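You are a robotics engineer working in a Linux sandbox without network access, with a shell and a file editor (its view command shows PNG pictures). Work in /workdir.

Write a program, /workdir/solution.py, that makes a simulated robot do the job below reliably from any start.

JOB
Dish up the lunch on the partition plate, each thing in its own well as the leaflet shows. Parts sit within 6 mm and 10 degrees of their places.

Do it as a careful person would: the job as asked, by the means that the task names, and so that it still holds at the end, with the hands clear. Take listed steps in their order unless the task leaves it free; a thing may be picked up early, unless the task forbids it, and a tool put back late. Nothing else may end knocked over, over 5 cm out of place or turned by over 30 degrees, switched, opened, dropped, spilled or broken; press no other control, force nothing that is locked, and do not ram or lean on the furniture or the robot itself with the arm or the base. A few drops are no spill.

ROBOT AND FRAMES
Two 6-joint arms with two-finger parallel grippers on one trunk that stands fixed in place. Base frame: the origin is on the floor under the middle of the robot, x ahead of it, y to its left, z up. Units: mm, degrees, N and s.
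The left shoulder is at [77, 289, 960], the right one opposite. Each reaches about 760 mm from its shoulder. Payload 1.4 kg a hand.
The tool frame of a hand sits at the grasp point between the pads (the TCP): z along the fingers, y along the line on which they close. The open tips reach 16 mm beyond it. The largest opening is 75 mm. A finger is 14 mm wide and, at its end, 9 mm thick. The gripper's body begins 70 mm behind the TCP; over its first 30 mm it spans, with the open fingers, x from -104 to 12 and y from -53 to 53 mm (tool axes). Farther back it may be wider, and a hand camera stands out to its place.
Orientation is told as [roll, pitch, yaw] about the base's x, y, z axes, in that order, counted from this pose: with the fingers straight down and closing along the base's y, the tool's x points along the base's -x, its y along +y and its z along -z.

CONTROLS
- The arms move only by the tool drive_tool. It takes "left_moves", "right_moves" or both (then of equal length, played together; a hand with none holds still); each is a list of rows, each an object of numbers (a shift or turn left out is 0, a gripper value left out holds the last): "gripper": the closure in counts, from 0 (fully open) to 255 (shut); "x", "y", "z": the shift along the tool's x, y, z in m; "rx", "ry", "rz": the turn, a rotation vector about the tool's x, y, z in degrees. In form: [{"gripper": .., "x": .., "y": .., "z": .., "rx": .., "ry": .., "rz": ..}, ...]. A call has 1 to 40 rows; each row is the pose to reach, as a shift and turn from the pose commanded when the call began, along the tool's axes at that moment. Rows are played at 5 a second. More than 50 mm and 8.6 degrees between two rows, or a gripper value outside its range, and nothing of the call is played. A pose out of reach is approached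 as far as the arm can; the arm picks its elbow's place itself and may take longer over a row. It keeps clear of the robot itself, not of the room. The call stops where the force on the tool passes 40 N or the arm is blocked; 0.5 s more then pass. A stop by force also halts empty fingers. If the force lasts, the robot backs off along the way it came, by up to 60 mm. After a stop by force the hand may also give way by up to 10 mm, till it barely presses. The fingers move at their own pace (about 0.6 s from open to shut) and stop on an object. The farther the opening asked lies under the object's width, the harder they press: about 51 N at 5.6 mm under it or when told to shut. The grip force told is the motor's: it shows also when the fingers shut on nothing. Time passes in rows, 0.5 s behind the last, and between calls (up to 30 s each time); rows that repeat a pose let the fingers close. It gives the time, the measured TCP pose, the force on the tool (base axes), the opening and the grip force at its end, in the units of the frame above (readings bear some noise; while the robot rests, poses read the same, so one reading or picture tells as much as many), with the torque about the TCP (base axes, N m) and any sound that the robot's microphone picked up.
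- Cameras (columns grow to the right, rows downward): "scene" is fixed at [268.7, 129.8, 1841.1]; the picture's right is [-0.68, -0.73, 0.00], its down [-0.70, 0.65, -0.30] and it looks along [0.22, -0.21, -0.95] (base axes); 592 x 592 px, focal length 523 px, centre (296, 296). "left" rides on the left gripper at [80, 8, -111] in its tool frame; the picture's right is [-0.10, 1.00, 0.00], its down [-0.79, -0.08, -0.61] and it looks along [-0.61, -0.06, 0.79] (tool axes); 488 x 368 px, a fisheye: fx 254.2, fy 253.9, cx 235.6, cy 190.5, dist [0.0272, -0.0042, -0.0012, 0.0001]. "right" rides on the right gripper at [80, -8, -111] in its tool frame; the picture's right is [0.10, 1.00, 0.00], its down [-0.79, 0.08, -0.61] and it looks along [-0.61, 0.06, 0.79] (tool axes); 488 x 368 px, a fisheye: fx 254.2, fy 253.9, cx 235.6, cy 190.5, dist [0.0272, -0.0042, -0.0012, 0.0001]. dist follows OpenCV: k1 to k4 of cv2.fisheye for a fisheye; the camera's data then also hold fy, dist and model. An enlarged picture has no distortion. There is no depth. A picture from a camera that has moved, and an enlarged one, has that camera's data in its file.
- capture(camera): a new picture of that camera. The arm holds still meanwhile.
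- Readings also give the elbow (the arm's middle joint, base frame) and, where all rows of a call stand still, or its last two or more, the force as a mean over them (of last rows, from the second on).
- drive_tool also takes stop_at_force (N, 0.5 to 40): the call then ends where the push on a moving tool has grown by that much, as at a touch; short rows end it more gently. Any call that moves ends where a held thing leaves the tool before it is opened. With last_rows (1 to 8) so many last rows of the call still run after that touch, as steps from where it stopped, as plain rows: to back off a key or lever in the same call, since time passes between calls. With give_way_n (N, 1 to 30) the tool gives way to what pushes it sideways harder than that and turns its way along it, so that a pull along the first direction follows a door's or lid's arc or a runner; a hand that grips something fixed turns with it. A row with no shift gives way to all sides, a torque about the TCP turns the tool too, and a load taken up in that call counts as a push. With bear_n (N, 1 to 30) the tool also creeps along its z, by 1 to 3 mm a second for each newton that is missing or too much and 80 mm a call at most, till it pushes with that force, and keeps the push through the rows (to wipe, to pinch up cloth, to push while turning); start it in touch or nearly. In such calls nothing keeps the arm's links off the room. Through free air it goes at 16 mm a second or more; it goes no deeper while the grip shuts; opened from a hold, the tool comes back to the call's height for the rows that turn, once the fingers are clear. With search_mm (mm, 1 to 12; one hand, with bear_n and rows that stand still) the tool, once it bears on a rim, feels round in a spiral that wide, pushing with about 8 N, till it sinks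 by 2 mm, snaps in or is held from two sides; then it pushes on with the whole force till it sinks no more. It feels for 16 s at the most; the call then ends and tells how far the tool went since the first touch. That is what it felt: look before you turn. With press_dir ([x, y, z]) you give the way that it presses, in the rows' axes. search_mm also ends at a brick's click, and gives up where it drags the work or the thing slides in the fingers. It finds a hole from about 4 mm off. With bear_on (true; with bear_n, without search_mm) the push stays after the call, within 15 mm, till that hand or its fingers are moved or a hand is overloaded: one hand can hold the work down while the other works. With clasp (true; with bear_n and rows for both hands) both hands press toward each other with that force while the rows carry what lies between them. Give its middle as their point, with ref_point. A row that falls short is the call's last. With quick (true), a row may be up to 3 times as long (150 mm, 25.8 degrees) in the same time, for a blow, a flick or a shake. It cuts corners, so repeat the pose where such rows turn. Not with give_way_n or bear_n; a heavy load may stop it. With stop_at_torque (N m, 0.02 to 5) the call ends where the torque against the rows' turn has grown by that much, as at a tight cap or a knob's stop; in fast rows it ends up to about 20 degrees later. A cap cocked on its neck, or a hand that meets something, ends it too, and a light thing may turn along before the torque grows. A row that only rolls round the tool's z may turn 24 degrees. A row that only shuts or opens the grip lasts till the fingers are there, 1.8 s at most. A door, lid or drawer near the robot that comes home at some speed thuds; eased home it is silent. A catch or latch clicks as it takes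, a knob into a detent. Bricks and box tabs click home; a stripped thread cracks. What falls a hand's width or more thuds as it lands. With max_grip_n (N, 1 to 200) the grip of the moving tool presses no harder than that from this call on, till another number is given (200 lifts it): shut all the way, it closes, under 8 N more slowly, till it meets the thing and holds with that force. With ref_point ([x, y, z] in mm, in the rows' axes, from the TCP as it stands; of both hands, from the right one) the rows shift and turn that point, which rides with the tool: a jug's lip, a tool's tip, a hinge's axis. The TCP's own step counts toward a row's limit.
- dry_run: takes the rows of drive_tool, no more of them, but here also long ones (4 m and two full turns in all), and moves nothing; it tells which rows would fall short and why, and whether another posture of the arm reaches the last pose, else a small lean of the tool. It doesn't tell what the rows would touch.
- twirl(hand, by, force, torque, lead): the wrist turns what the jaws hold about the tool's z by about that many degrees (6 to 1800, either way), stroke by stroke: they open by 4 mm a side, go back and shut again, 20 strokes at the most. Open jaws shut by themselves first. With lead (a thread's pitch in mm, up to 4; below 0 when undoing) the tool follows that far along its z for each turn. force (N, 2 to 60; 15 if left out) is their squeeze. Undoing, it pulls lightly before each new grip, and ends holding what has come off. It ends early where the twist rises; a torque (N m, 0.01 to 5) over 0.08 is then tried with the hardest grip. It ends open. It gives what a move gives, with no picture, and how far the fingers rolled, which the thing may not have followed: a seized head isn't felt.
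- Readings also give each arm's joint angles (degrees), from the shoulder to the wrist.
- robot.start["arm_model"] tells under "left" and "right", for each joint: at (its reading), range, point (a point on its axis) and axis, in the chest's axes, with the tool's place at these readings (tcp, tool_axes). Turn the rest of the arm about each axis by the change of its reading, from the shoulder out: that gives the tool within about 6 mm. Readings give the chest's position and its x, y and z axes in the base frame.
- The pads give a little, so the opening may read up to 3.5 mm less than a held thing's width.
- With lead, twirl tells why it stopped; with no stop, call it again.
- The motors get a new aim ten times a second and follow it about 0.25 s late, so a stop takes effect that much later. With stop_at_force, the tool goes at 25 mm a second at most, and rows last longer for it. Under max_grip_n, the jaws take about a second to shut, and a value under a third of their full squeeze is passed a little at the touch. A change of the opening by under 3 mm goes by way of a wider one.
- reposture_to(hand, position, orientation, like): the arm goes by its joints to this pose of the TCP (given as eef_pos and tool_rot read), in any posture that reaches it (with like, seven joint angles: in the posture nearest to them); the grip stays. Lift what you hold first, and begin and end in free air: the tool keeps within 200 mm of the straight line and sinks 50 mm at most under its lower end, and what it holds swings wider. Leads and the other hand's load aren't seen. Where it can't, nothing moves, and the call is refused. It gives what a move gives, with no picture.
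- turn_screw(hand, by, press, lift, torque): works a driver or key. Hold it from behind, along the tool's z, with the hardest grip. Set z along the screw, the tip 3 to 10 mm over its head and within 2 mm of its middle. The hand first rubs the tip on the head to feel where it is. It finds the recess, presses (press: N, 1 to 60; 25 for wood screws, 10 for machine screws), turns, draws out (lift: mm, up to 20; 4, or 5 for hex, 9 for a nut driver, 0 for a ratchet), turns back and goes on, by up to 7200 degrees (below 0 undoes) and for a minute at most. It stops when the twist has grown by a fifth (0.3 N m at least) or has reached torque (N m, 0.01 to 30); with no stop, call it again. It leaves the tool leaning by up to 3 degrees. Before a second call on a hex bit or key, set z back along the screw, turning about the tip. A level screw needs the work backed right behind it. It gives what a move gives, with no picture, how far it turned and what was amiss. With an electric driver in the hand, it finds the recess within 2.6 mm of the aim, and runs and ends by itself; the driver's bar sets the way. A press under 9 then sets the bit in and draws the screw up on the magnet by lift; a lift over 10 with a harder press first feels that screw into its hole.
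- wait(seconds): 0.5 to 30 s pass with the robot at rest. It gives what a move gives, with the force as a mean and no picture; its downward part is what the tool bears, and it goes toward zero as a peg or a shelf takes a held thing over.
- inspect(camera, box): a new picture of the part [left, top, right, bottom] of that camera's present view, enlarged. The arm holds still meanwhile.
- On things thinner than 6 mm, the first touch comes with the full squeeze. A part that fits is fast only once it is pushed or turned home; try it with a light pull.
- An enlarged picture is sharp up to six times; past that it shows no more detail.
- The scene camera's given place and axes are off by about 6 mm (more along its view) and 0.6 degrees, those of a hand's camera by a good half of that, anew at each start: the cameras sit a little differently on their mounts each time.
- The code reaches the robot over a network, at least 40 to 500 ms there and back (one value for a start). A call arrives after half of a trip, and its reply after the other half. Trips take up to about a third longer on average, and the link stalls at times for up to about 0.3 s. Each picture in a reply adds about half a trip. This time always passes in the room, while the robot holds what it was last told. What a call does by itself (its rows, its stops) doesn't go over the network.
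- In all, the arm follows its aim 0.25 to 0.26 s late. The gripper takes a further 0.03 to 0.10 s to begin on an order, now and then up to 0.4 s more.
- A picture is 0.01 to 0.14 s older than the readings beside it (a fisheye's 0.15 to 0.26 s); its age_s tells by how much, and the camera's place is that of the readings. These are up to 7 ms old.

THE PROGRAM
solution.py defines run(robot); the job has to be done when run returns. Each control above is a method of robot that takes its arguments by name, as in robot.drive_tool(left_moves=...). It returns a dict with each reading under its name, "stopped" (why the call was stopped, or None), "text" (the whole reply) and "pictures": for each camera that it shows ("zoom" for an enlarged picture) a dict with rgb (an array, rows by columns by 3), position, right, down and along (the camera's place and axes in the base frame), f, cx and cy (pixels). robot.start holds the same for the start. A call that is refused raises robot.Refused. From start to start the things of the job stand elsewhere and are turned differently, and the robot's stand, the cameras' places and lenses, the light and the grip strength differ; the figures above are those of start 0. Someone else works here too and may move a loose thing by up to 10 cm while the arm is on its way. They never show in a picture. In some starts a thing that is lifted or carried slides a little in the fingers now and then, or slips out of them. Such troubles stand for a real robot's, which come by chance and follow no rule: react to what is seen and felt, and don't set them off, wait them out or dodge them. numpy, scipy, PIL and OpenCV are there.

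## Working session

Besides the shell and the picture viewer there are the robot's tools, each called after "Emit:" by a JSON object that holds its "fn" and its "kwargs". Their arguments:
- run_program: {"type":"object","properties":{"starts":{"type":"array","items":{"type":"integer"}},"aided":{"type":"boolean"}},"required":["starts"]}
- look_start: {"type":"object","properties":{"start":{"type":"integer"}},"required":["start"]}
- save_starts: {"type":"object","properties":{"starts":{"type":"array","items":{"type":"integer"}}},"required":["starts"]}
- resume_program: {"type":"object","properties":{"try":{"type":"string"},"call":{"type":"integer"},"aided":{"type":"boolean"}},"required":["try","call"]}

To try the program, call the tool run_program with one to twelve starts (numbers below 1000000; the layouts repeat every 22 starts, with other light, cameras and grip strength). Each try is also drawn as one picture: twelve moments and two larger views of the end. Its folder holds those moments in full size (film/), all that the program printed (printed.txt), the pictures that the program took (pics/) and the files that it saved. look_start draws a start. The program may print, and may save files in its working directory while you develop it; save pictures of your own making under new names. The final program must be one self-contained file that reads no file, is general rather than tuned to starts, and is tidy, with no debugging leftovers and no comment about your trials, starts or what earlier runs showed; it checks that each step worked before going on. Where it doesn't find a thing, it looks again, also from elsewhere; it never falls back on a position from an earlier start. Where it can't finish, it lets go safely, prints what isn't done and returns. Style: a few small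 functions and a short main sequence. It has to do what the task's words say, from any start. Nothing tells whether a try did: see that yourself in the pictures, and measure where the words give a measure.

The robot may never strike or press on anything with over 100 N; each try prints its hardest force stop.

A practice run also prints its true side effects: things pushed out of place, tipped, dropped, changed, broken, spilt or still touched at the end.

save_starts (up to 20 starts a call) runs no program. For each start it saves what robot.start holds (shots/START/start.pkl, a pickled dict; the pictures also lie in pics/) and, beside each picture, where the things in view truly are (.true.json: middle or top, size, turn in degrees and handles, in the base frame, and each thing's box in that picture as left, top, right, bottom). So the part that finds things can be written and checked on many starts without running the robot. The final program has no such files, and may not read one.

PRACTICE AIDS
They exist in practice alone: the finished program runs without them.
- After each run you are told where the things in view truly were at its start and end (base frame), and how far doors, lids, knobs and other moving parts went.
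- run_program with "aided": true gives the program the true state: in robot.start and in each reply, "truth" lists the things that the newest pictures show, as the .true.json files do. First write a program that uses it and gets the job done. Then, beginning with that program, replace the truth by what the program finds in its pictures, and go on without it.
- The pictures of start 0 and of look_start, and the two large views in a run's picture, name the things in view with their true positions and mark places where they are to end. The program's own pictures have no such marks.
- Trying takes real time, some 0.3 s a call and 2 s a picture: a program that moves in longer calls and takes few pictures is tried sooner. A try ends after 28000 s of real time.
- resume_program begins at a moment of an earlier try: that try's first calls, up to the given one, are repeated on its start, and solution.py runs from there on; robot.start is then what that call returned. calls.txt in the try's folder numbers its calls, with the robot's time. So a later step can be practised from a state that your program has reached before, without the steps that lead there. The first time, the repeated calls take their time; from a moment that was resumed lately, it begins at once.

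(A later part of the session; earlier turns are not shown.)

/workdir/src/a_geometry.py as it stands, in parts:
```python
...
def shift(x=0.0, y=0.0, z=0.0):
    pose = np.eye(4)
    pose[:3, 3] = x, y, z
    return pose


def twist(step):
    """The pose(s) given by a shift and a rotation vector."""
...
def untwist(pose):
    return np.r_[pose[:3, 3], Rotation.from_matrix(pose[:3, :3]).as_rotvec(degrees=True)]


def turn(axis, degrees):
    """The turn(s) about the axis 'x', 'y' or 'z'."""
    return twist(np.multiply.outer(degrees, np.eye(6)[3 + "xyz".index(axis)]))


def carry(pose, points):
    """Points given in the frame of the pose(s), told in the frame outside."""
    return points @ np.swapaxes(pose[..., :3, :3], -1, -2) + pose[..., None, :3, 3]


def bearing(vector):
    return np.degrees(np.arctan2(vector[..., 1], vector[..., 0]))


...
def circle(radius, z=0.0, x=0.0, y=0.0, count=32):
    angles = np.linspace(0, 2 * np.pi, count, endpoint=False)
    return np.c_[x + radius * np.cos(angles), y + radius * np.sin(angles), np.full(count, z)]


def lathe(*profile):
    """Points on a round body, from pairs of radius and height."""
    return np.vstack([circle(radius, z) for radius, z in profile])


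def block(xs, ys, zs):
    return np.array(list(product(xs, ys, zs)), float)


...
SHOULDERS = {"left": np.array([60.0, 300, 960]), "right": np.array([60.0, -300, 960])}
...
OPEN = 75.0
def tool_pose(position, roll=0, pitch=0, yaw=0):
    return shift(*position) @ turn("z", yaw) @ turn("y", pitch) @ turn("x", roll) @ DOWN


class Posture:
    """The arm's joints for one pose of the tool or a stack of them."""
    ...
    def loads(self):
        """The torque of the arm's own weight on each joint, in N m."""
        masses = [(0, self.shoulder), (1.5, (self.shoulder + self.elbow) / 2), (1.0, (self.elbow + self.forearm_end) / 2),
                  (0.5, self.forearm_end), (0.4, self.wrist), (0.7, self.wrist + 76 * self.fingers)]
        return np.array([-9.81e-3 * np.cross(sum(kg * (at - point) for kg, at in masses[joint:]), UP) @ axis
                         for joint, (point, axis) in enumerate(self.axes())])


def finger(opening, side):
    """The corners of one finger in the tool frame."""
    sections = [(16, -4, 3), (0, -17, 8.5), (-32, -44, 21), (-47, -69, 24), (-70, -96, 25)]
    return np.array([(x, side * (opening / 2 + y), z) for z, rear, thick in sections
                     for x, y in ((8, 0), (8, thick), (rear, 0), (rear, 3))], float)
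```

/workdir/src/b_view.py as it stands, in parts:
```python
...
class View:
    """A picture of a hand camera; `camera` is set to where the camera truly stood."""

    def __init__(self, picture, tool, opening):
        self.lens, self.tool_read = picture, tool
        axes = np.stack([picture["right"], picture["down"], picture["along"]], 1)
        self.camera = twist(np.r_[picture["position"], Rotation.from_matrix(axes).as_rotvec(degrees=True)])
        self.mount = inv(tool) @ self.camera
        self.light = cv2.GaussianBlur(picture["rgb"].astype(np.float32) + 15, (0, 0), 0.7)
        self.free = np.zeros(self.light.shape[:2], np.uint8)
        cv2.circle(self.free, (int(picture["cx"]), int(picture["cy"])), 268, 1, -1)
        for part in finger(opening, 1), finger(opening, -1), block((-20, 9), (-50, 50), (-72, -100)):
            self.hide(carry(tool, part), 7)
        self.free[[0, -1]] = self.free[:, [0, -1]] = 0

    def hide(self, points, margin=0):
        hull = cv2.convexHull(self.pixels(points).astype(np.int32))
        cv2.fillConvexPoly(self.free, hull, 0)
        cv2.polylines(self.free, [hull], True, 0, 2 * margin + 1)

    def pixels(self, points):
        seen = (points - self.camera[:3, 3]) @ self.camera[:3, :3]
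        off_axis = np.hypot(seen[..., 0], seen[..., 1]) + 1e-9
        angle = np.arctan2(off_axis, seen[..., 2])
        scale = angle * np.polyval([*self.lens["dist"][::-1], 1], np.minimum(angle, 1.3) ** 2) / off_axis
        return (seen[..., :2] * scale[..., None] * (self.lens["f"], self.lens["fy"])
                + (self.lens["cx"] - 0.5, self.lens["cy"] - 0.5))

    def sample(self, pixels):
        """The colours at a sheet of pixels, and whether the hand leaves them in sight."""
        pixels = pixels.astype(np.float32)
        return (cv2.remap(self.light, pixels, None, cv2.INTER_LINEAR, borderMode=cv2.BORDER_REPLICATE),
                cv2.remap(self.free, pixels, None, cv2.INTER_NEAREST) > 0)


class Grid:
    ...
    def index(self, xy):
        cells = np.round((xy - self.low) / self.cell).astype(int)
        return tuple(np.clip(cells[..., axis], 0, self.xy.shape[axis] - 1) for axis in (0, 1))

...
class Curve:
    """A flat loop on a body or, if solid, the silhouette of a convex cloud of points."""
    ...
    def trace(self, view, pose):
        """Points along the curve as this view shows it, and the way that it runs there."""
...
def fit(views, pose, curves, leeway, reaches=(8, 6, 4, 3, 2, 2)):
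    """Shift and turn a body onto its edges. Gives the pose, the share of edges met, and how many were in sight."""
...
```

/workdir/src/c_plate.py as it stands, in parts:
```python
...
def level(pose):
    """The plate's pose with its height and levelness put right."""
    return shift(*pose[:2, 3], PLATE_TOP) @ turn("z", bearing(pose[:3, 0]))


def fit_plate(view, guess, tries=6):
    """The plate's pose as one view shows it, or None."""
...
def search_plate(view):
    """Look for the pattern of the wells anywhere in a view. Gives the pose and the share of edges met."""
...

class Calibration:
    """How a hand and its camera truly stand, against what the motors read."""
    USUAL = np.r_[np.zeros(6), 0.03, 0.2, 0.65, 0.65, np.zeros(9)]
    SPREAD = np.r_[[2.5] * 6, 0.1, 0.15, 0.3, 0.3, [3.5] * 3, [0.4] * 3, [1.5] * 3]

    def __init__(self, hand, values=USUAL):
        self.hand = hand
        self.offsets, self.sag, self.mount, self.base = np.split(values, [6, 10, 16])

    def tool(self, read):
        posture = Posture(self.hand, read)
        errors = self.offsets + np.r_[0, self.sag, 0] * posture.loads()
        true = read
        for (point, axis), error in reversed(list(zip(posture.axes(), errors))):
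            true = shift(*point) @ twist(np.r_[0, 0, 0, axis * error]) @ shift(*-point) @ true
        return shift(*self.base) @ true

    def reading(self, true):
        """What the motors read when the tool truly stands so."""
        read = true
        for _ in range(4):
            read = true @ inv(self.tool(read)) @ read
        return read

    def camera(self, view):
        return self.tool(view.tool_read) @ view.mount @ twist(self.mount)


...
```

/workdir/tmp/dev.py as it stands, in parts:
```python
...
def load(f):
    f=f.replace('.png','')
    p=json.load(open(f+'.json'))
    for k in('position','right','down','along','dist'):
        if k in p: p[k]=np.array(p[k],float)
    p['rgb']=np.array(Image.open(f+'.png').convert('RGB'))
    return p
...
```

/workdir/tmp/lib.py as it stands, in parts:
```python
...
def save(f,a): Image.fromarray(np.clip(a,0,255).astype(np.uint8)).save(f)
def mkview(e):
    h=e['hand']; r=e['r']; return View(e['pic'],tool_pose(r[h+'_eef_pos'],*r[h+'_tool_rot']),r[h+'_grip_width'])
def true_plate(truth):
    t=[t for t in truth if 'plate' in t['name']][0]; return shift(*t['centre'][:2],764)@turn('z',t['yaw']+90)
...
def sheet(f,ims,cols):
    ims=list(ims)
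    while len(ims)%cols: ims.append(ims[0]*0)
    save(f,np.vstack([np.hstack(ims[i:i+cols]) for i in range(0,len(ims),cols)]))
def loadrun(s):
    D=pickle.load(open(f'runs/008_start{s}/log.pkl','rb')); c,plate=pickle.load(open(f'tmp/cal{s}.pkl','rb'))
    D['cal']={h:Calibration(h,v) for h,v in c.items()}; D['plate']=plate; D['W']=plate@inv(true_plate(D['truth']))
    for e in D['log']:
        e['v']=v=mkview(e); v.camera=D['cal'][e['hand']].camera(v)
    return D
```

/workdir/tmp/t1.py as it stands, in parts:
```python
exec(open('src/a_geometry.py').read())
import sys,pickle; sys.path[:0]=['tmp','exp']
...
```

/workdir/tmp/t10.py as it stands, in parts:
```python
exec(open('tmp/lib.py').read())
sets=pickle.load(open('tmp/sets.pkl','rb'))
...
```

```bash
cd /workdir && python3 - <<'E'
s=open('src/b_view.py').read()
a=s.index('    """A picture of a hand camera;'); b=s.index('        self.light =')
s=s[:a]+'''    """A picture of a hand camera, with the poses that the camera and the tool truly had."""

    def __init__(self, picture, read, opening, calibration):
        self.lens, self.read = picture, read
        self.place(calibration)
'''+s[b:]
s=s.replace("self.hide(carry(tool, part), 7)","self.hide(carry(self.tool, part), 5)")
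s=s.replace('''    def hide(self,''','''    def place(self, calibration):
        self.tool = calibration.tool(self.read)
        self.camera = self.tool @ calibration.mount

    def hide(self,''')
open('src/b_view.py','w').write(s)
s=open('src/a_geometry.py').read()
s=s.replace("[(16, -4, 3), (0, -17, 8.5),","[(16, -5.5, 2.7), (0, -18.5, 6),").replace("((8, 0), (8, thick), (rear, 0), (rear, 3))","((6, 0), (6, thick), (rear, 0), (rear, 2.7))")
open('src/a_geometry.py','w').write(s)
s=open('src/c_plate.py').read()
a=s.index('class Calibration')
s=s[:a]+'''FINGERTIPS = [Curve(np.array([(x, side * (OPEN / 2 + 0.3 + y), z) for x, y, z in (
    (5.7, 0, 16), (5.7, 2.7, 16), (-5.5, 0, 16), (-5.5, 2.7, 16), (5.7, 0, -6), (5.7, 6.7, -6), (-23.4, 0, -6))]),
    hollow_edge, solid=True) for side in (1, -1)]


class Calibration:
    """How a hand and its camera truly stand, against what the motors read."""
    USUAL = np.r_[np.zeros(6), 0.05, 0.11, 0.5, 0.64, np.zeros(9)]
    SPREAD = np.r_[[2.5] * 6, 0.05, 0.08, 0.2, 0.2, [3.5] * 3, [0.4] * 3, [1.5] * 3]

    def __init__(self, hand, told_mount, changes=0.0):
        self.hand, self.told_mount = hand, told_mount
        self.offsets, self.sag, mount, self.base = np.split(self.USUAL + self.SPREAD * changes, [6, 10, 16])
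        self.mount = told_mount @ twist(mount)

    def tool(self, read):
        posture = Posture(self.hand, read)
        points, axes = np.swapaxes(posture.axes(), 0, 1)
        errors = self.offsets + np.r_[0, self.sag, 0] * posture.loads()
        joints = twist(np.c_[points, axes * errors[:, None]])
        joints[:, :3, 3] -= np.einsum("jab,jb->ja", joints[:, :3, :3], points)
        return np.linalg.multi_dot([shift(*self.base), *joints, read])

    def reading(self, true):
        """What the motors read when the tool truly stands so."""
        read = true
        for _ in range(4):
            read = true @ inv(self.tool(read)) @ read
        return read


@dataclass
class Sighting:
    """What one picture measures in its camera's frame: the plate's pose and the place of the TCP."""
    read: np.ndarray
    plate: np.ndarray
    tcp: np.ndarray


def sight(view, plate):
    masked, view.free = view.free, np.ones_like(view.free)
    tool, share, _ = fit([view], view.tool, FINGERTIPS, [5, 5, 5, 0.01, 0.01, 0.01], (10, 7, 5, 3, 2, 2))
    view.free = masked
    tcp = (inv(view.camera) @ tool)[:3, 3] if share > 0.5 else np.full(3, np.nan)
    return Sighting(view.read, inv(view.camera) @ plate, tcp)


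def calibrate(arms, plate):
    """Put right the calibration of these arms, and give the plate's pose, so that all sightings agree."""
    def misfit(values):
        moved, errors = plate @ twist([*values[:2], 0, 0, 0, values[2]]), [values[3:]]
        for arm, changes in zip(arms, np.split(values[3:], len(arms))):
            arm.calibration = trial = Calibration(arm.hand, arm.calibration.told_mount, changes)
            for seen in arm.sightings:
                error = untwist(inv(trial.tool(seen.read)) @ moved @ inv(trial.mount @ seen.plate)) / np.repeat([0.8, 0.22], 3)
                errors += [error / (1 + error @ error / 25) ** 0.4, np.nan_to_num(inv(trial.mount)[:3, 3] - seen.tcp)]
        return np.concatenate(errors)

    values = least_squares(misfit, np.zeros(3 + len(arms) * len(Calibration.USUAL)), ftol=1e-3, max_nfev=15).x
    misfit(values)
    return plate @ twist([*values[:2], 0, 0, 0, values[2]])
'''
open('src/c_plate.py','w').write(s)
s=open('tmp/lib.py').read()
a=s.index('def mkview'); b=s.index('def true_plate')
s=s[:a]+'''def rd(e): return tool_pose(e['r'][e['hand']+'_eef_pos'],*e['r'][e['hand']+'_tool_rot'])
def told(e):
    p=e['pic']; return inv(rd(e))@twist(np.r_[p['position'],Rotation.from_matrix(np.stack([p['right'],p['down'],p['along']],1)).as_rotvec(degrees=True)])
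def mkview(e,cal): return View(e['pic'],rd(e),e['r'][e['hand']+'_grip_width'],cal)
'''+s[b:s.index('def loadrun')]+'''def loadrun(s):
    D=pickle.load(open(f'runs/008_start{s}/log.pkl','rb')); D['cal'],plate=pickle.load(open(f'tmp/cal{s}.pkl','rb'))
    D['plate']=plate; D['W']=plate@inv(true_plate(D['truth']))
    for e in D['log']: e['v']=mkview(e,D['cal'][e['hand']])
    return D
'''
open('tmp/lib.py','w').write(s)
E
cat > tmp/t4.py <<'E'
exec(open('tmp/lib.py').read())
from types import SimpleNamespace as NS
for s in (0,2,7,9,6,11):
    D=pickle.load(open(f'runs/008_start{s}/log.pkl','rb')); P=true_plate(D['truth']); t=time.time(); arms=[]
    for h in SHOULDERS:
        L=[e for e in D['log'] if e['hand']==h and e['tag']!='hover']; a=NS(hand=h,sightings=[],calibration=Calibration(h,told(L[0]))); arms.append(a)
        for e in L[4:]+L[:4]:
            if Posture(h,rd(e)).stretch>510: continue
            v=mkview(e,a.calibration)
            p,q=search_plate(v) if not a.sightings else fit_plate(v,plate)
            if p is None: continue
            if not a.sightings: plate=level(p)
            a.sightings.append(sight(v,p))
            if e['tag']=='survey': a.sightings[-1].tcp[:]=np.nan
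            if len(a.sightings) in (1,4): plate=calibrate([a],plate)
    plate=calibrate(arms,plate); print(s,'%.0fs'%(time.time()-t),untwist(inv(P)@plate))
    for a in arms:
        c=a.calibration; E=np.array([untwist(inv(c.tool(x.read))@plate@inv(c.mount@x.plate)) for x in a.sightings]); print('  ',a.hand,len(E),np.median(abs(E),0),c.offsets,c.sag,untwist(inv(c.told_mount)@c.mount),np.nanmean([inv(c.mount)[:3,3]-x.tcp for x in a.sightings],0),np.nanstd([x.tcp for x in a.sightings],0))
    pickle.dump(({a.hand:a.calibration for a in arms},plate),open(f'tmp/cal{s}.pkl','wb'))
E
python3 tmp/t4.py 2>&1 | grep -v Warn
```

```text
  c=a.calibration; E=np.array([untwist(inv(c.tool(x.read))@plate@inv(c.mount@x.plate)) for x in a.sightings]); print('  ',a.hand,len(E),np.median(abs(E),0),c.offsets,c.sag,untwist(inv(c.told_mount)@c.mount),np.nanmean([inv(c.mount)[:3,3]-x.tcp for x in a.sightings],0),np.nanstd([x.tcp for x in a.sightings],0))
  var = nanvar(a, axis=axis, dtype=dtype, out=out, ddof=ddof,
0 25s [-22.38 -17.47   0.     0.     0.    -1.91]
   left 11 [0.19 0.79 0.67 0.24 0.14 0.1 ] [-2.64 -0.31 -0.33  1.58  0.68  2.61] [0.04 0.08 0.51 0.68] [-3.32  0.57  7.21 -0.23  0.14  0.2 ] [-0.16 -0.18  0.05] [0.02 0.08 0.12]
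   right 5 [4.98 0.84 1.21 0.05 0.1  0.14] [-2.39  0.94  0.49  7.72  1.92 -1.64] [0.05 0.16 0.74 0.64] [ 0.13  4.7  -2.98 -0.02  0.03 -0.03] [nan nan nan] [nan nan nan]
2 24s [-2.55  9.22  0.    0.    0.    0.99]
   left 12 [0.37 0.58 0.19 0.14 0.1  0.1 ] [ 0.43 -0.32 -0.22  1.25  1.99  3.46] [0.04 0.1  0.53 0.67] [ 0.22 -1.8   0.78  0.09 -0.47 -0.12] [ 0.14 -0.02  0.1 ] [0.03 0.06 0.06]
   right 12 [0.67 0.44 0.75 0.14 0.09 0.12] [ 1.09 -0.98 -0.02 -1.42  0.13  0.2 ] [0.08 0.08 0.53 0.6 ] [-1.22  0.68  3.61 -0.05  0.04  0.02] [-0.07  0.05  0.06] [0.04 0.05 0.14]
7 20s [3.14 4.35 0.   0.   0.   0.72]
   left 11 [0.42 0.62 0.32 0.15 0.13 0.08] [ 0.2  -0.61 -0.15 -0.6   1.99 -0.35] [0.04 0.1  0.59 0.65] [-1.34  1.84 -6.45 -0.34  0.08  0.21] [0.12 0.01 0.03] [0.03 0.16 0.22]
   right 11 [0.49 0.44 0.91 0.18 0.13 0.08] [ 1.14 -1.05 -0.14 -2.37 -1.89  0.9 ] [0.1  0.09 0.5  0.59] [ 0.2  -0.29 -0.06 -0.43  0.16  0.08] [-0.07 -0.01 -0.07] [0.03 0.04 0.08]
9 21s [ 4.75  6.52  0.    0.    0.   -1.69]
   left 9 [0.51 0.53 0.42 0.12 0.1  0.12] [-1.95 -0.04 -1.61 -2.61  2.81 -0.08] [0.05 0.11 0.62 0.65] [-0.94 -2.37 -1.71 -0.26 -0.05  0.03] [ 0.   -0.42 -0.16] [0.03 0.06 0.11]
   right 12 [0.26 0.52 0.31 0.07 0.09 0.13] [-2.06 -0.65  0.28 -0.77  1.84  3.01] [0.03 0.07 0.44 0.63] [ 1.58 -1.15  4.27 -0.23 -0.2  -0.06] [ 0.08 -0.28 -0.18] [0.01 0.05 0.09]
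6 20s [-2.73  2.6   0.    0.    0.   -0.08]
   left 11 [0.5  0.59 0.33 0.1  0.14 0.11] [-0.12 -0.57 -0.03 -0.22  0.51  4.47] [0.05 0.09 0.52 0.65] [ 0.92  0.36 -0.97 -0.36 -0.11  0.11] [ 0.07 -0.08 -0.04] [0.04 0.09 0.11]
   right 11 [0.5  0.25 0.17 0.08 0.08 0.08] [-0.44 -0.15 -0.59  0.45  0.43  5.02] [0.03 0.1  0.48 0.62] [-0.54 -0.94 -4.84 -0.22 -0.07  0.28] [ 0.15 -0.07 -0.17] [0.02 0.03 0.09]
11 15s [-1.96  1.45  0.    0.    0.    0.22]
   left 11 [0.38 0.45 0.27 0.11 0.1  0.1 ] [-0.17 -0.2  -0.35  0.34  1.2   0.3 ] [0.03 0.09 0.52 0.65] [-4.36  0.98 -0.36  0.08 -0.06  0.17] [ 0.03 -0.13 -0.08] [0.02 0.04 0.08]
   right 11 [0.62 0.18 0.46 0.12 0.13 0.08] [ 0.27 -0.95  0.07 -0.71 -0.33 -0.42] [0.08 0.11 0.53 0.6 ] [-3.12  5.88  1.88 -0.36  0.14  0.26] [0.04 0.08 0.07] [0.03 0.08 0.08]
```

```bash
cd /workdir && cat >> tmp/lib.py <<'E'
NAMES={'dal c':'dal','rasam':'rasam','green':'greens','curd ':'curd','small':'tumbler','rice ':'rice','spice':'spice','cashe':'cashew','vadai':'vadai','jagge':'cake','sesam':'ball','blue-':'spoon'}
def crop(v,centre,half,size=200):
    u=v.pixels(np.array([centre],float))[0]; w=half*v.lens['f']/norm(centre-v.camera[:3,3]); k=size/2/w
    A=np.array([[k,0,size/2-k*u[0]],[0,k,size/2-k*u[1]]])
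    return cv2.warpAffine(v.lens['rgb'],A,(size,size),flags=cv2.INTER_CUBIC),A
def over(im,A,v,pose,curves,col=(0,255,255)):
    for c in curves:
        for p in v.pixels(carry(pose,c.trace(v,pose)[0])): cv2.circle(im,tuple((A@[*p,1]*16).astype(int).tolist()),10,col,-1,cv2.LINE_AA,4)
    return im
def now(e):
    t=e['thing']; c=[x for x in e['truth'] if x['name']==t['name']]
    return min(c,key=lambda x:norm(np.array(x['centre'])-t['centre'])) if c else t
E
cat > tmp/t11.py <<'E'
exec(open('tmp/lib.py').read())
ims=[]
for s in (2,7,9,6,11):
    D=loadrun(s); L=[e for e in D['log'] if e['tag']=='hover'][1::2]
    for i in (0,1,2,3,4,6,7,8,9,10):
        e=L[i]; t=now(e); ims.append(crop(e['v'],carry(D['W'],np.array([t['centre']]))[0],max(t['size'])*.72)[0])
sheet('tmp/a.png',ims,10)
E
python3 tmp/t11.py
```

```text
(no output)
```

View /workdir/tmp/a.png

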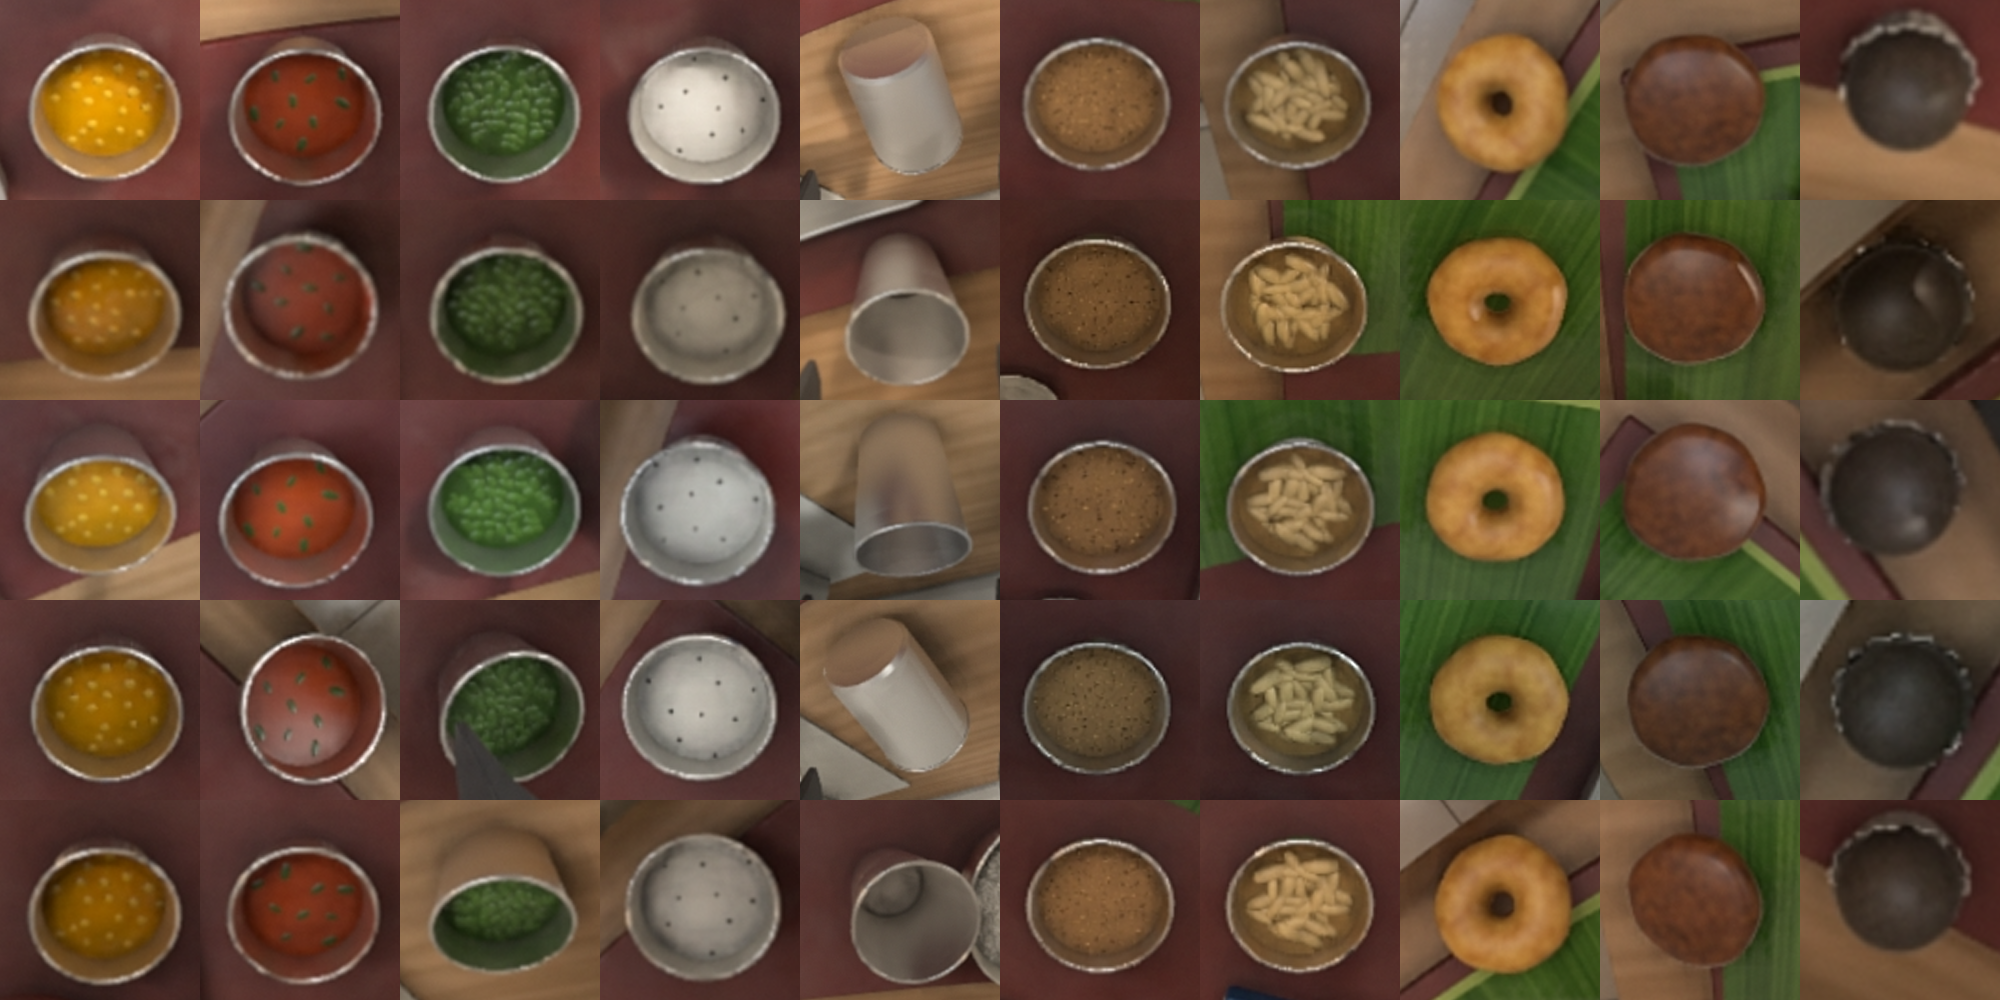

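```bash
cd /workdir && cat > tmp/t12.py <<'E'
exec(open('tmp/lib.py').read())
from scipy.optimize import minimize
I={}
for s in (2,7,9,6,11):
    D=loadrun(s)
    for e in D['log']:
        for t in e['truth']:
            k=NAMES.get(t['name'][:5])
            if not k or t['tilt']>1: continue
            v=e['v']; c=carry(D['W'],np.array([t['centre']]))[0]
            if norm(c-v.camera[:3,3])>(300 if k in('tumbler','rice') else 230): continue
            ok=v.sample(v.pixels(c+circle(max(t['size'][:2])/2))[None])[1]
            if ok.mean()<1: continue
            k={'dal':'cup','rasam':'cup','greens':'cup','curd':'cup','spice':'dish','cashew':'dish'}.get(k,k)
            I.setdefault(k,[]).append((v,shift(c[0],c[1],t['foot_top_z'][0])@turn('z',t['yaw']+bearing(D['W'][:3,0]))))
pickle.dump(I,open('tmp/inst.pkl','wb'))
print({k:len(v) for k,v in I.items()})
ims=[]
for k in ('cup','dish','tumbler','rice','vadai','cake','ball','spoon'):
    L=sorted(I[k],key=lambda x:(x[0].camera[2,3]-x[1][2,3])/norm(x[0].camera[:3,3]-x[1][:3,3]))
    L=L[:5]+L[-1:] if k!='spoon' else L[:3]+L[-3:]
    for v,T in L: ims.append(crop(v,T[:3,3]+[0,0,{'tumbler':37,'rice':20,'cup':20,'ball':16}.get(k,10)],{'tumbler':55,'rice':75,'ball':27,'spoon':72}.get(k,40),230)[0])
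sheet('tmp/a.png',ims,6)
E
python3 tmp/t12.py
```

```text
{'cup': 24, 'dish': 25, 'cake': 17, 'ball': 19, 'vadai': 7, 'tumbler': 17, 'rice': 9}Traceback (most recent call last):
  File "/workdir/tmp/t12.py", line 20, in <module>
    L=sorted(I[k],key=lambda x:(x[0].camera[2,3]-x[1][2,3])/norm(x[0].camera[:3,3]-x[1][:3,3]))
             ~^^^
KeyError: 'spoon'
```

View /workdir/tmp/a.png

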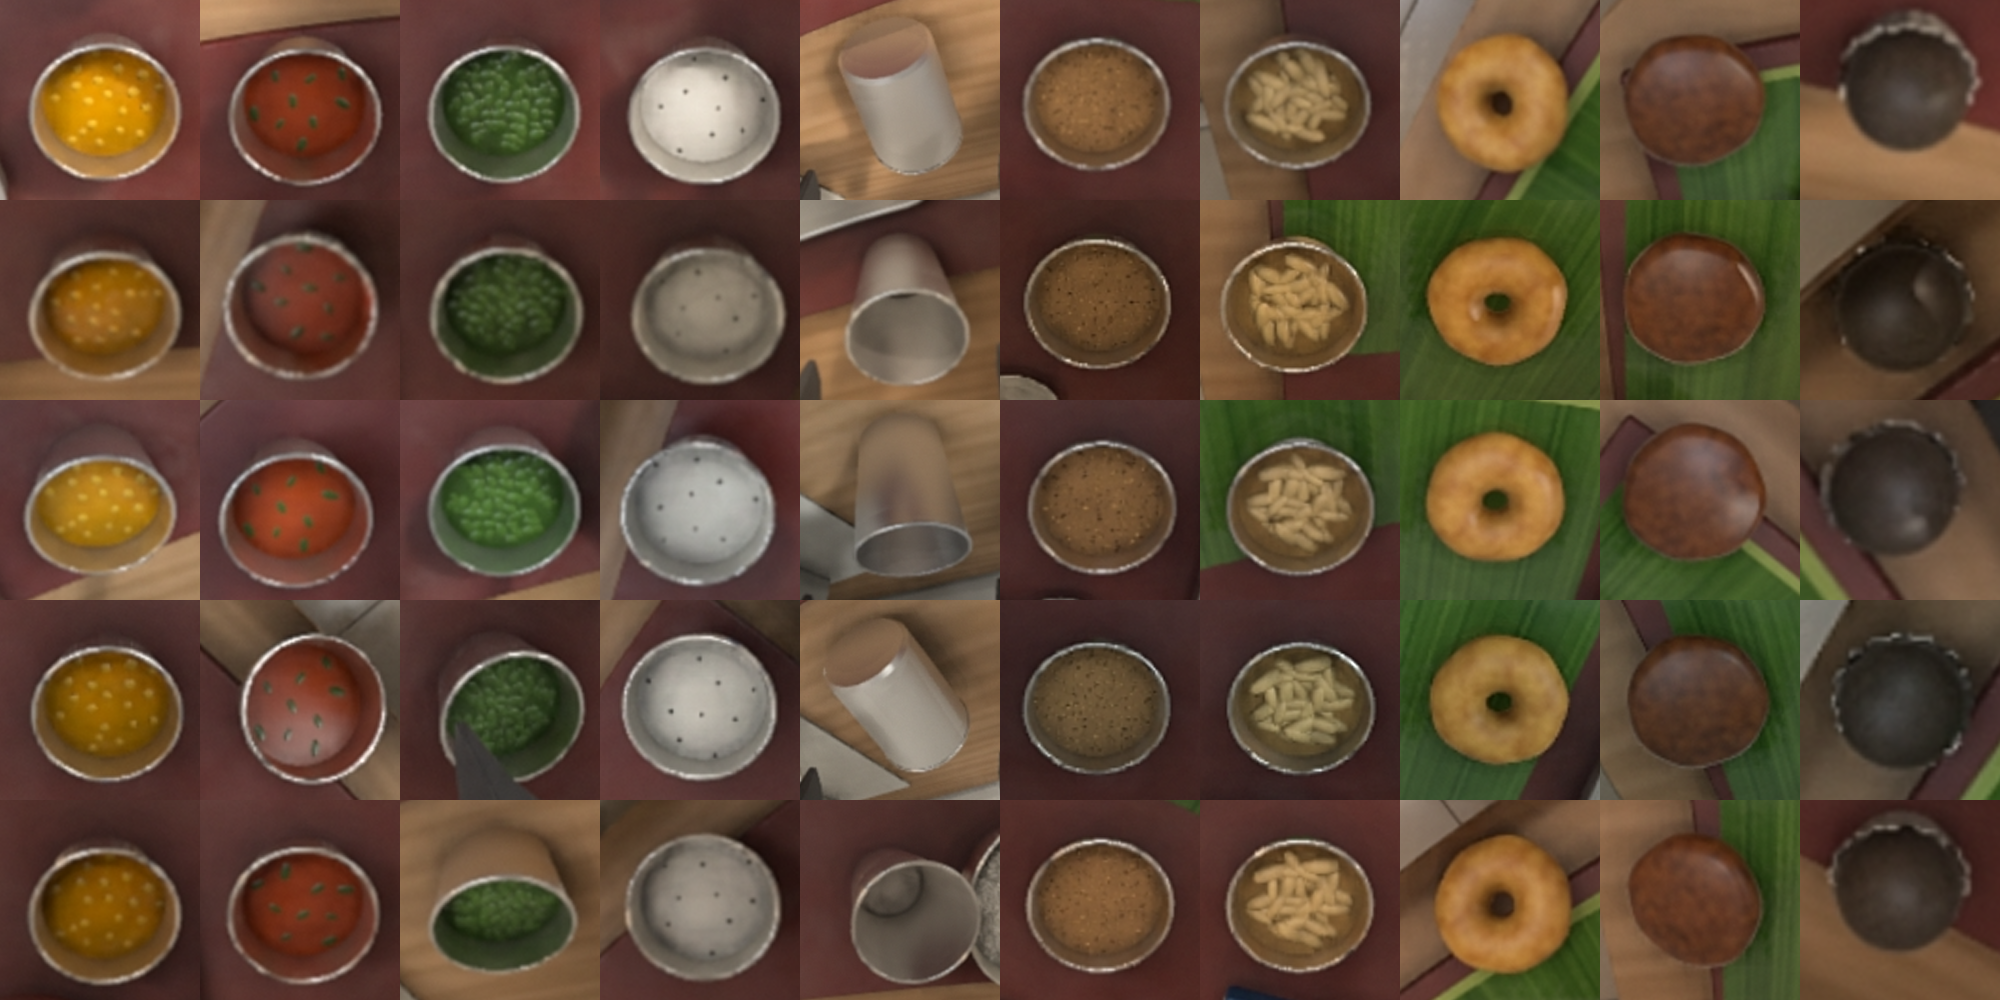

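```bash
cd /workdir && python3 - <<'E'
import pickle
for s in (2,6):
    D=pickle.load(open(f'runs/008_start{s}/log.pkl','rb'))
    print(len(D['truth']),[len(e['truth']) for e in D['log']]); print(D['log'][15]['truth'][:2])
E
python3 - <<'E'
s=open('/workdir/tmp/t12.py').read()
s=s.replace("for t in e['truth']:","for t in D['truth']:").replace("300 if k in('tumbler','rice') else 230","330 if k in('tumbler','rice') else 270").replace("circle(max(t['size'][:2])/2)","circle(min(max(t['size'][:2])/2,58 if k=='rice' else 30))")
open('/workdir/tmp/t12.py','w').write(s)
E
cd /workdir; python3 tmp/t12.py
```

```text
16 [16, 16, 16, 16, 16, 16, 16, 16, 16, 16, 16, 16, 16, 16, 16, 16, 16, 16, 16, 16, 16, 16, 16, 16, 16, 16, 16, 16, 16, 16, 16, 16, 16, 16, 16, 16, 16, 16, 16, 16, 16, 16, 16, 16, 16, 16, 16, 16, 16, 16, 16, 16, 16, 16, 16, 16]
[{'name': 'partition plate', 'centre': [440.0, 20.0, 757.0], 'size': [360.0, 270.0, 14.0], 'yaw': -90.0, 'tilt': 0, 'foot_top_z': [750.0, 764.0]}, {'name': 'dal cup', 'centre': [520.0, 260.0, 769.0], 'size': [57.0, 56.0, 38.0], 'yaw': 131.0, 'tilt': 0, 'foot_top_z': [750.0, 788.0]}]
16 [16, 16, 16, 16, 16, 16, 16, 16, 16, 16, 16, 16, 16, 16, 16, 16, 16, 16, 16, 16, 16, 16, 16, 16, 16, 16, 16, 16, 16, 16, 16, 16, 16, 16, 16, 16, 16, 16, 16, 16, 16, 16, 16, 16, 16, 16, 16, 16, 16, 16, 16, 16, 16, 16, 16, 16]
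[{'name': 'partition plate', 'centre': [390.0, 20.0, 757.0], 'size': [360.0, 270.0, 14.0], 'yaw': -90.0, 'tilt': 0, 'foot_top_z': [750.0, 764.0]}, {'name': 'dal cup', 'centre': [398.0, 373.0, 769.0], 'size': [57.0, 56.0, 38.0], 'yaw': 170.0, 'tilt': 0, 'foot_top_z': [750.0, 788.0]}]
{'cup': 76, 'cake': 50, 'vadai': 18, 'ball': 50, 'dish': 56, 'spoon': 21, 'tumbler': 19, 'rice': 9}
```

```bash
cd /workdir && sed -i "s/for t in D\['truth'\]:/for t in e['truth']:/" tmp/t12.py && python3 tmp/t12.py && python3 -c "
from PIL import Image; im=Image.open('tmp/a.png'); print(im.size); im.resize((1104,1472),Image.LANCZOS).save('tmp/b.png')"
```

```text
{'cup': 75, 'cake': 50, 'vadai': 18, 'ball': 50, 'dish': 56, 'spoon': 21, 'tumbler': 19, 'rice': 9}
(1380, 1840)
```

View /workdir/tmp/b.png

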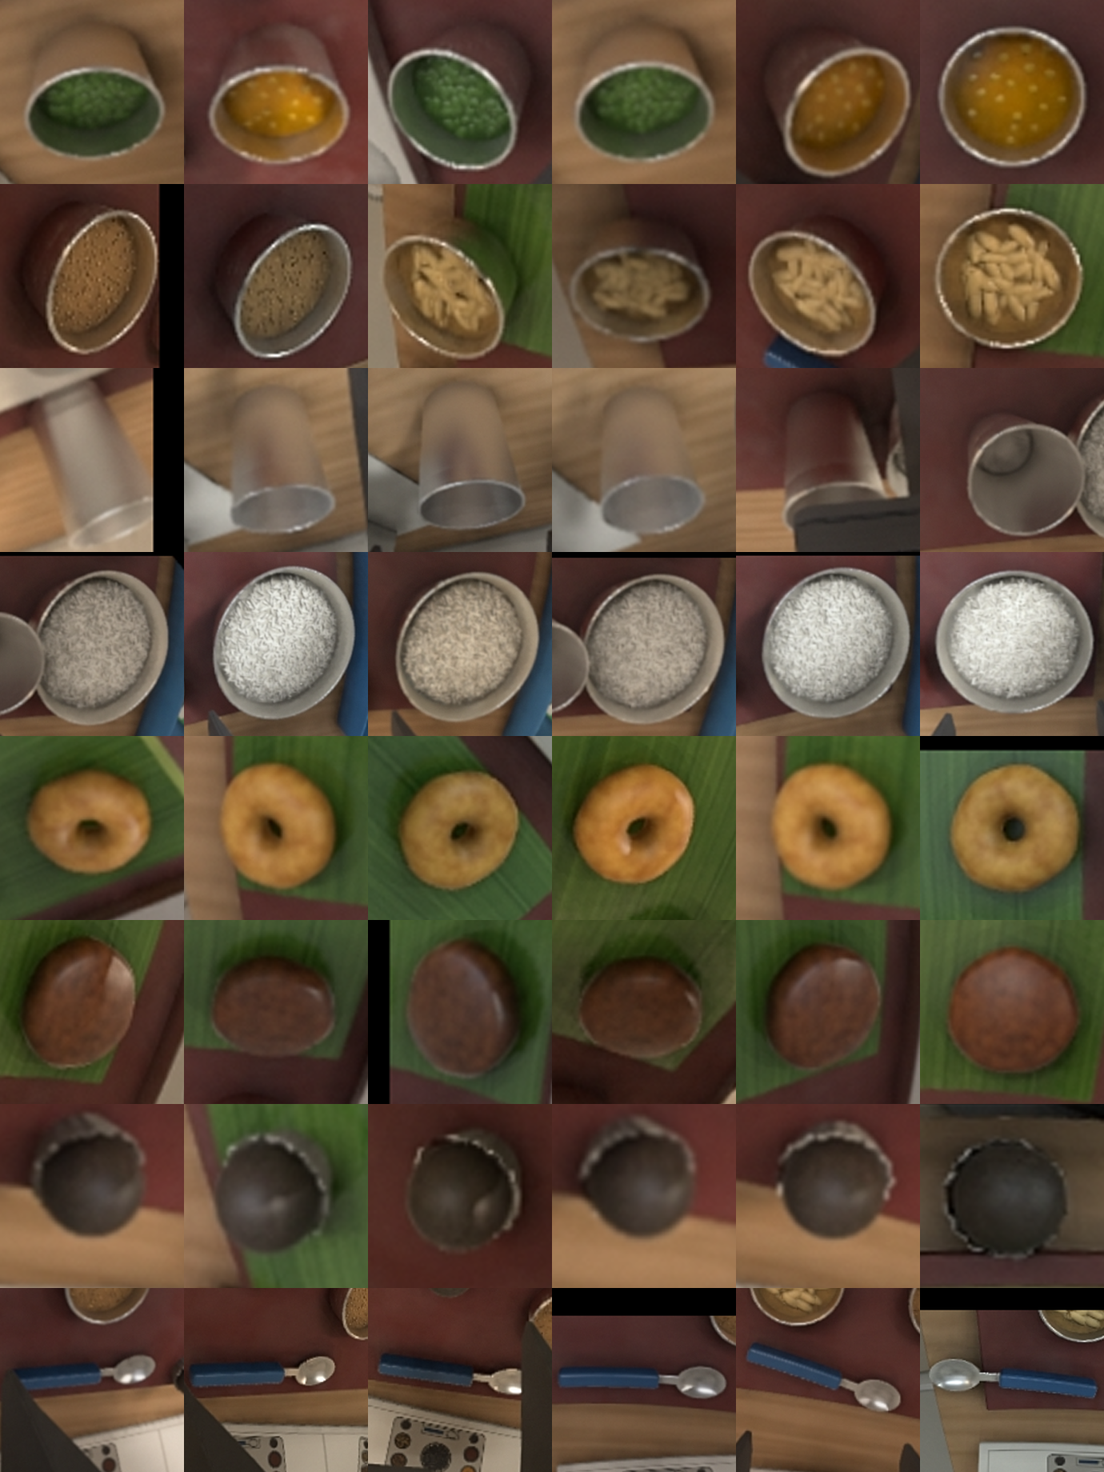

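```bash
cd /workdir && cat > tmp/t13.py <<'E'
exec(open('tmp/lib.py').read())
from scipy.optimize import minimize
I=pickle.load(open('tmp/inst.pkl','rb'))
def rounded(R,a,b,z0,n=7): return [(R+a*np.cos(t),z0+b*np.sin(t)) for t in np.linspace(-np.pi/2,np.pi/2,n)]
M={'cup':(lambda q:[Curve(circle(q[0],q[1],count=48),bright_line)],[27.7,37]),
 'dish':(lambda q:[Curve(circle(q[0],q[1],count=48),bright_line)],[28,25]),
 'tumbler':(lambda q:[Curve(circle(q[0],q[1],count=48),bright_line),Curve(lathe((q[2],0),(q[0],q[1])),any_edge,True)],[28,74,22.5]),
 'rice':(lambda q:[Curve(circle(q[0],q[1],count=64),bright_line),Curve(circle(q[2],q[3],count=64),any_edge)],[56.5,41,48,28]),
 'vadai':(lambda q:[Curve(lathe(*rounded(q[0]-q[1],q[1],q[2],q[3])),any_edge,True)],[26.5,9,9.5,9.5]),
 'cake':(lambda q:[Curve(lathe(*rounded(q[0]-q[1],q[1],q[2],q[3])),any_edge,True)],[26.5,12,8,8]),
 'ball':(lambda q:[Curve(lathe(*rounded(0,q[0],q[0],q[1],13)),any_edge,True),Curve(circle(q[2],q[3]),bright_line)],[15,17,16.5,14]),
 'spoon':(lambda q:[Curve(block((-q[0],q[0]),(q[1],q[2]),(0.5,q[3])),any_edge,True),Curve(circle(1,q[4])*[q[5],q[6],1]+[0,q[7],0],any_edge)],[7,-64,8,14.5,10,13.5,19,45])}
for k in sys.argv[1:]:
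    f,q=M[k]; L=I[k][::max(1,len(I[k])//20)]
    if k=='spoon': L=[(v,T@turn('z',90)) for v,T in L]
    P=[T for v,T in L]; lee=[5,5,.3,.1,.1,3 if k=='spoon' else .01]
    for it in range(3):
        P=[fit([v],T,f(q),lee,(6,4,3,2,2))[0] for v,T in L]
        sc=lambda q:-np.mean([fit([v],T,f(q),lee,(2,))[1] for (v,_),T in zip(L,P)])
        r=minimize(sc,q,method='Nelder-Mead',options=dict(initial_simplex=np.vstack([q,q+np.eye(len(q))*1.]),maxfev=70*len(q)//2)); q=r.x
    print(k,q,-r.fun,np.mean([untwist(inv(T)@p) for (v,T),p in zip(L,P)],0),np.std([untwist(inv(T)@p) for (v,T),p in zip(L,P)],0))
    ims=[]
    for (v,T),p in list(zip(L,P))[::max(1,len(L)//8)][:8]:
        im,A=crop(v,T[:3,3]+[0,0,{'tumbler':37,'rice':20,'cup':20,'ball':16}.get(k,10)],{'tumbler':55,'rice':75,'ball':27,'spoon':72}.get(k,40),200); ims.append(over(im,A,v,p,f(q)))
    sheet(f'tmp/k_{k}.png',ims,8)
E
export OMP_NUM_THREADS=1; (python3 tmp/t13.py cup dish tumbler rice vadai & python3 tmp/t13.py cake ball spoon; wait) && python3 -c "
from PIL import Image; import numpy as np
Image.fromarray(np.vstack([np.array(Image.open(f'tmp/k_{k}.png')) for k in 'cup tumbler rice vadai cake ball spoon'.split()])).save('tmp/b.png')"
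```

```text
cup [27.74 35.23] 0.9435055069054025 [ 0.08 -0.51 -0.   -0.    0.    0.  ] [1.79 1.46 0.02 0.   0.   0.  ]
dish [28.1  23.11] 0.9362494203812742 [ 0.02 -0.22 -0.    0.    0.   -0.  ] [1.65 1.78 0.02 0.   0.   0.  ]
tumbler [28.22 71.81 23.02] 0.5764460420004441 [ 0.62 -0.82  0.01  0.    0.    0.  ] [1.65 1.79 0.02 0.   0.   0.  ]
rice [56.81 41.23 47.66 30.52] 0.6702566209991594 [-1.38 -1.27 -0.   -0.    0.    0.  ] [0.79 1.79 0.03 0.   0.   0.  ]
vadai [26.53 11.81  8.51 10.51] 0.8473905824399581 [-0.59  0.1  -0.    0.    0.    0.  ] [1.5  0.7  0.01 0.   0.   0.  ]
cake [27.59 11.97 10.97  6.13] 0.7780187129960336 [0.98 0.23 0.   0.   0.   0.  ] [1.71 1.29 0.01 0.   0.   0.  ]
ball [15.57 16.26 16.66 13.9 ] 0.6586519420951893 [ 0.   -0.72 -0.    0.   -0.   -0.  ] [2.09 1.43 0.01 0.   0.   0.  ]
spoon [  6.58 -61.79   8.75  19.24   5.15  13.94  20.15  44.13] 0.6807414585662992 [-1.05 -0.47 -0.   -0.    0.    0.43] [1.02 1.99 0.01 0.   0.   0.49]
```

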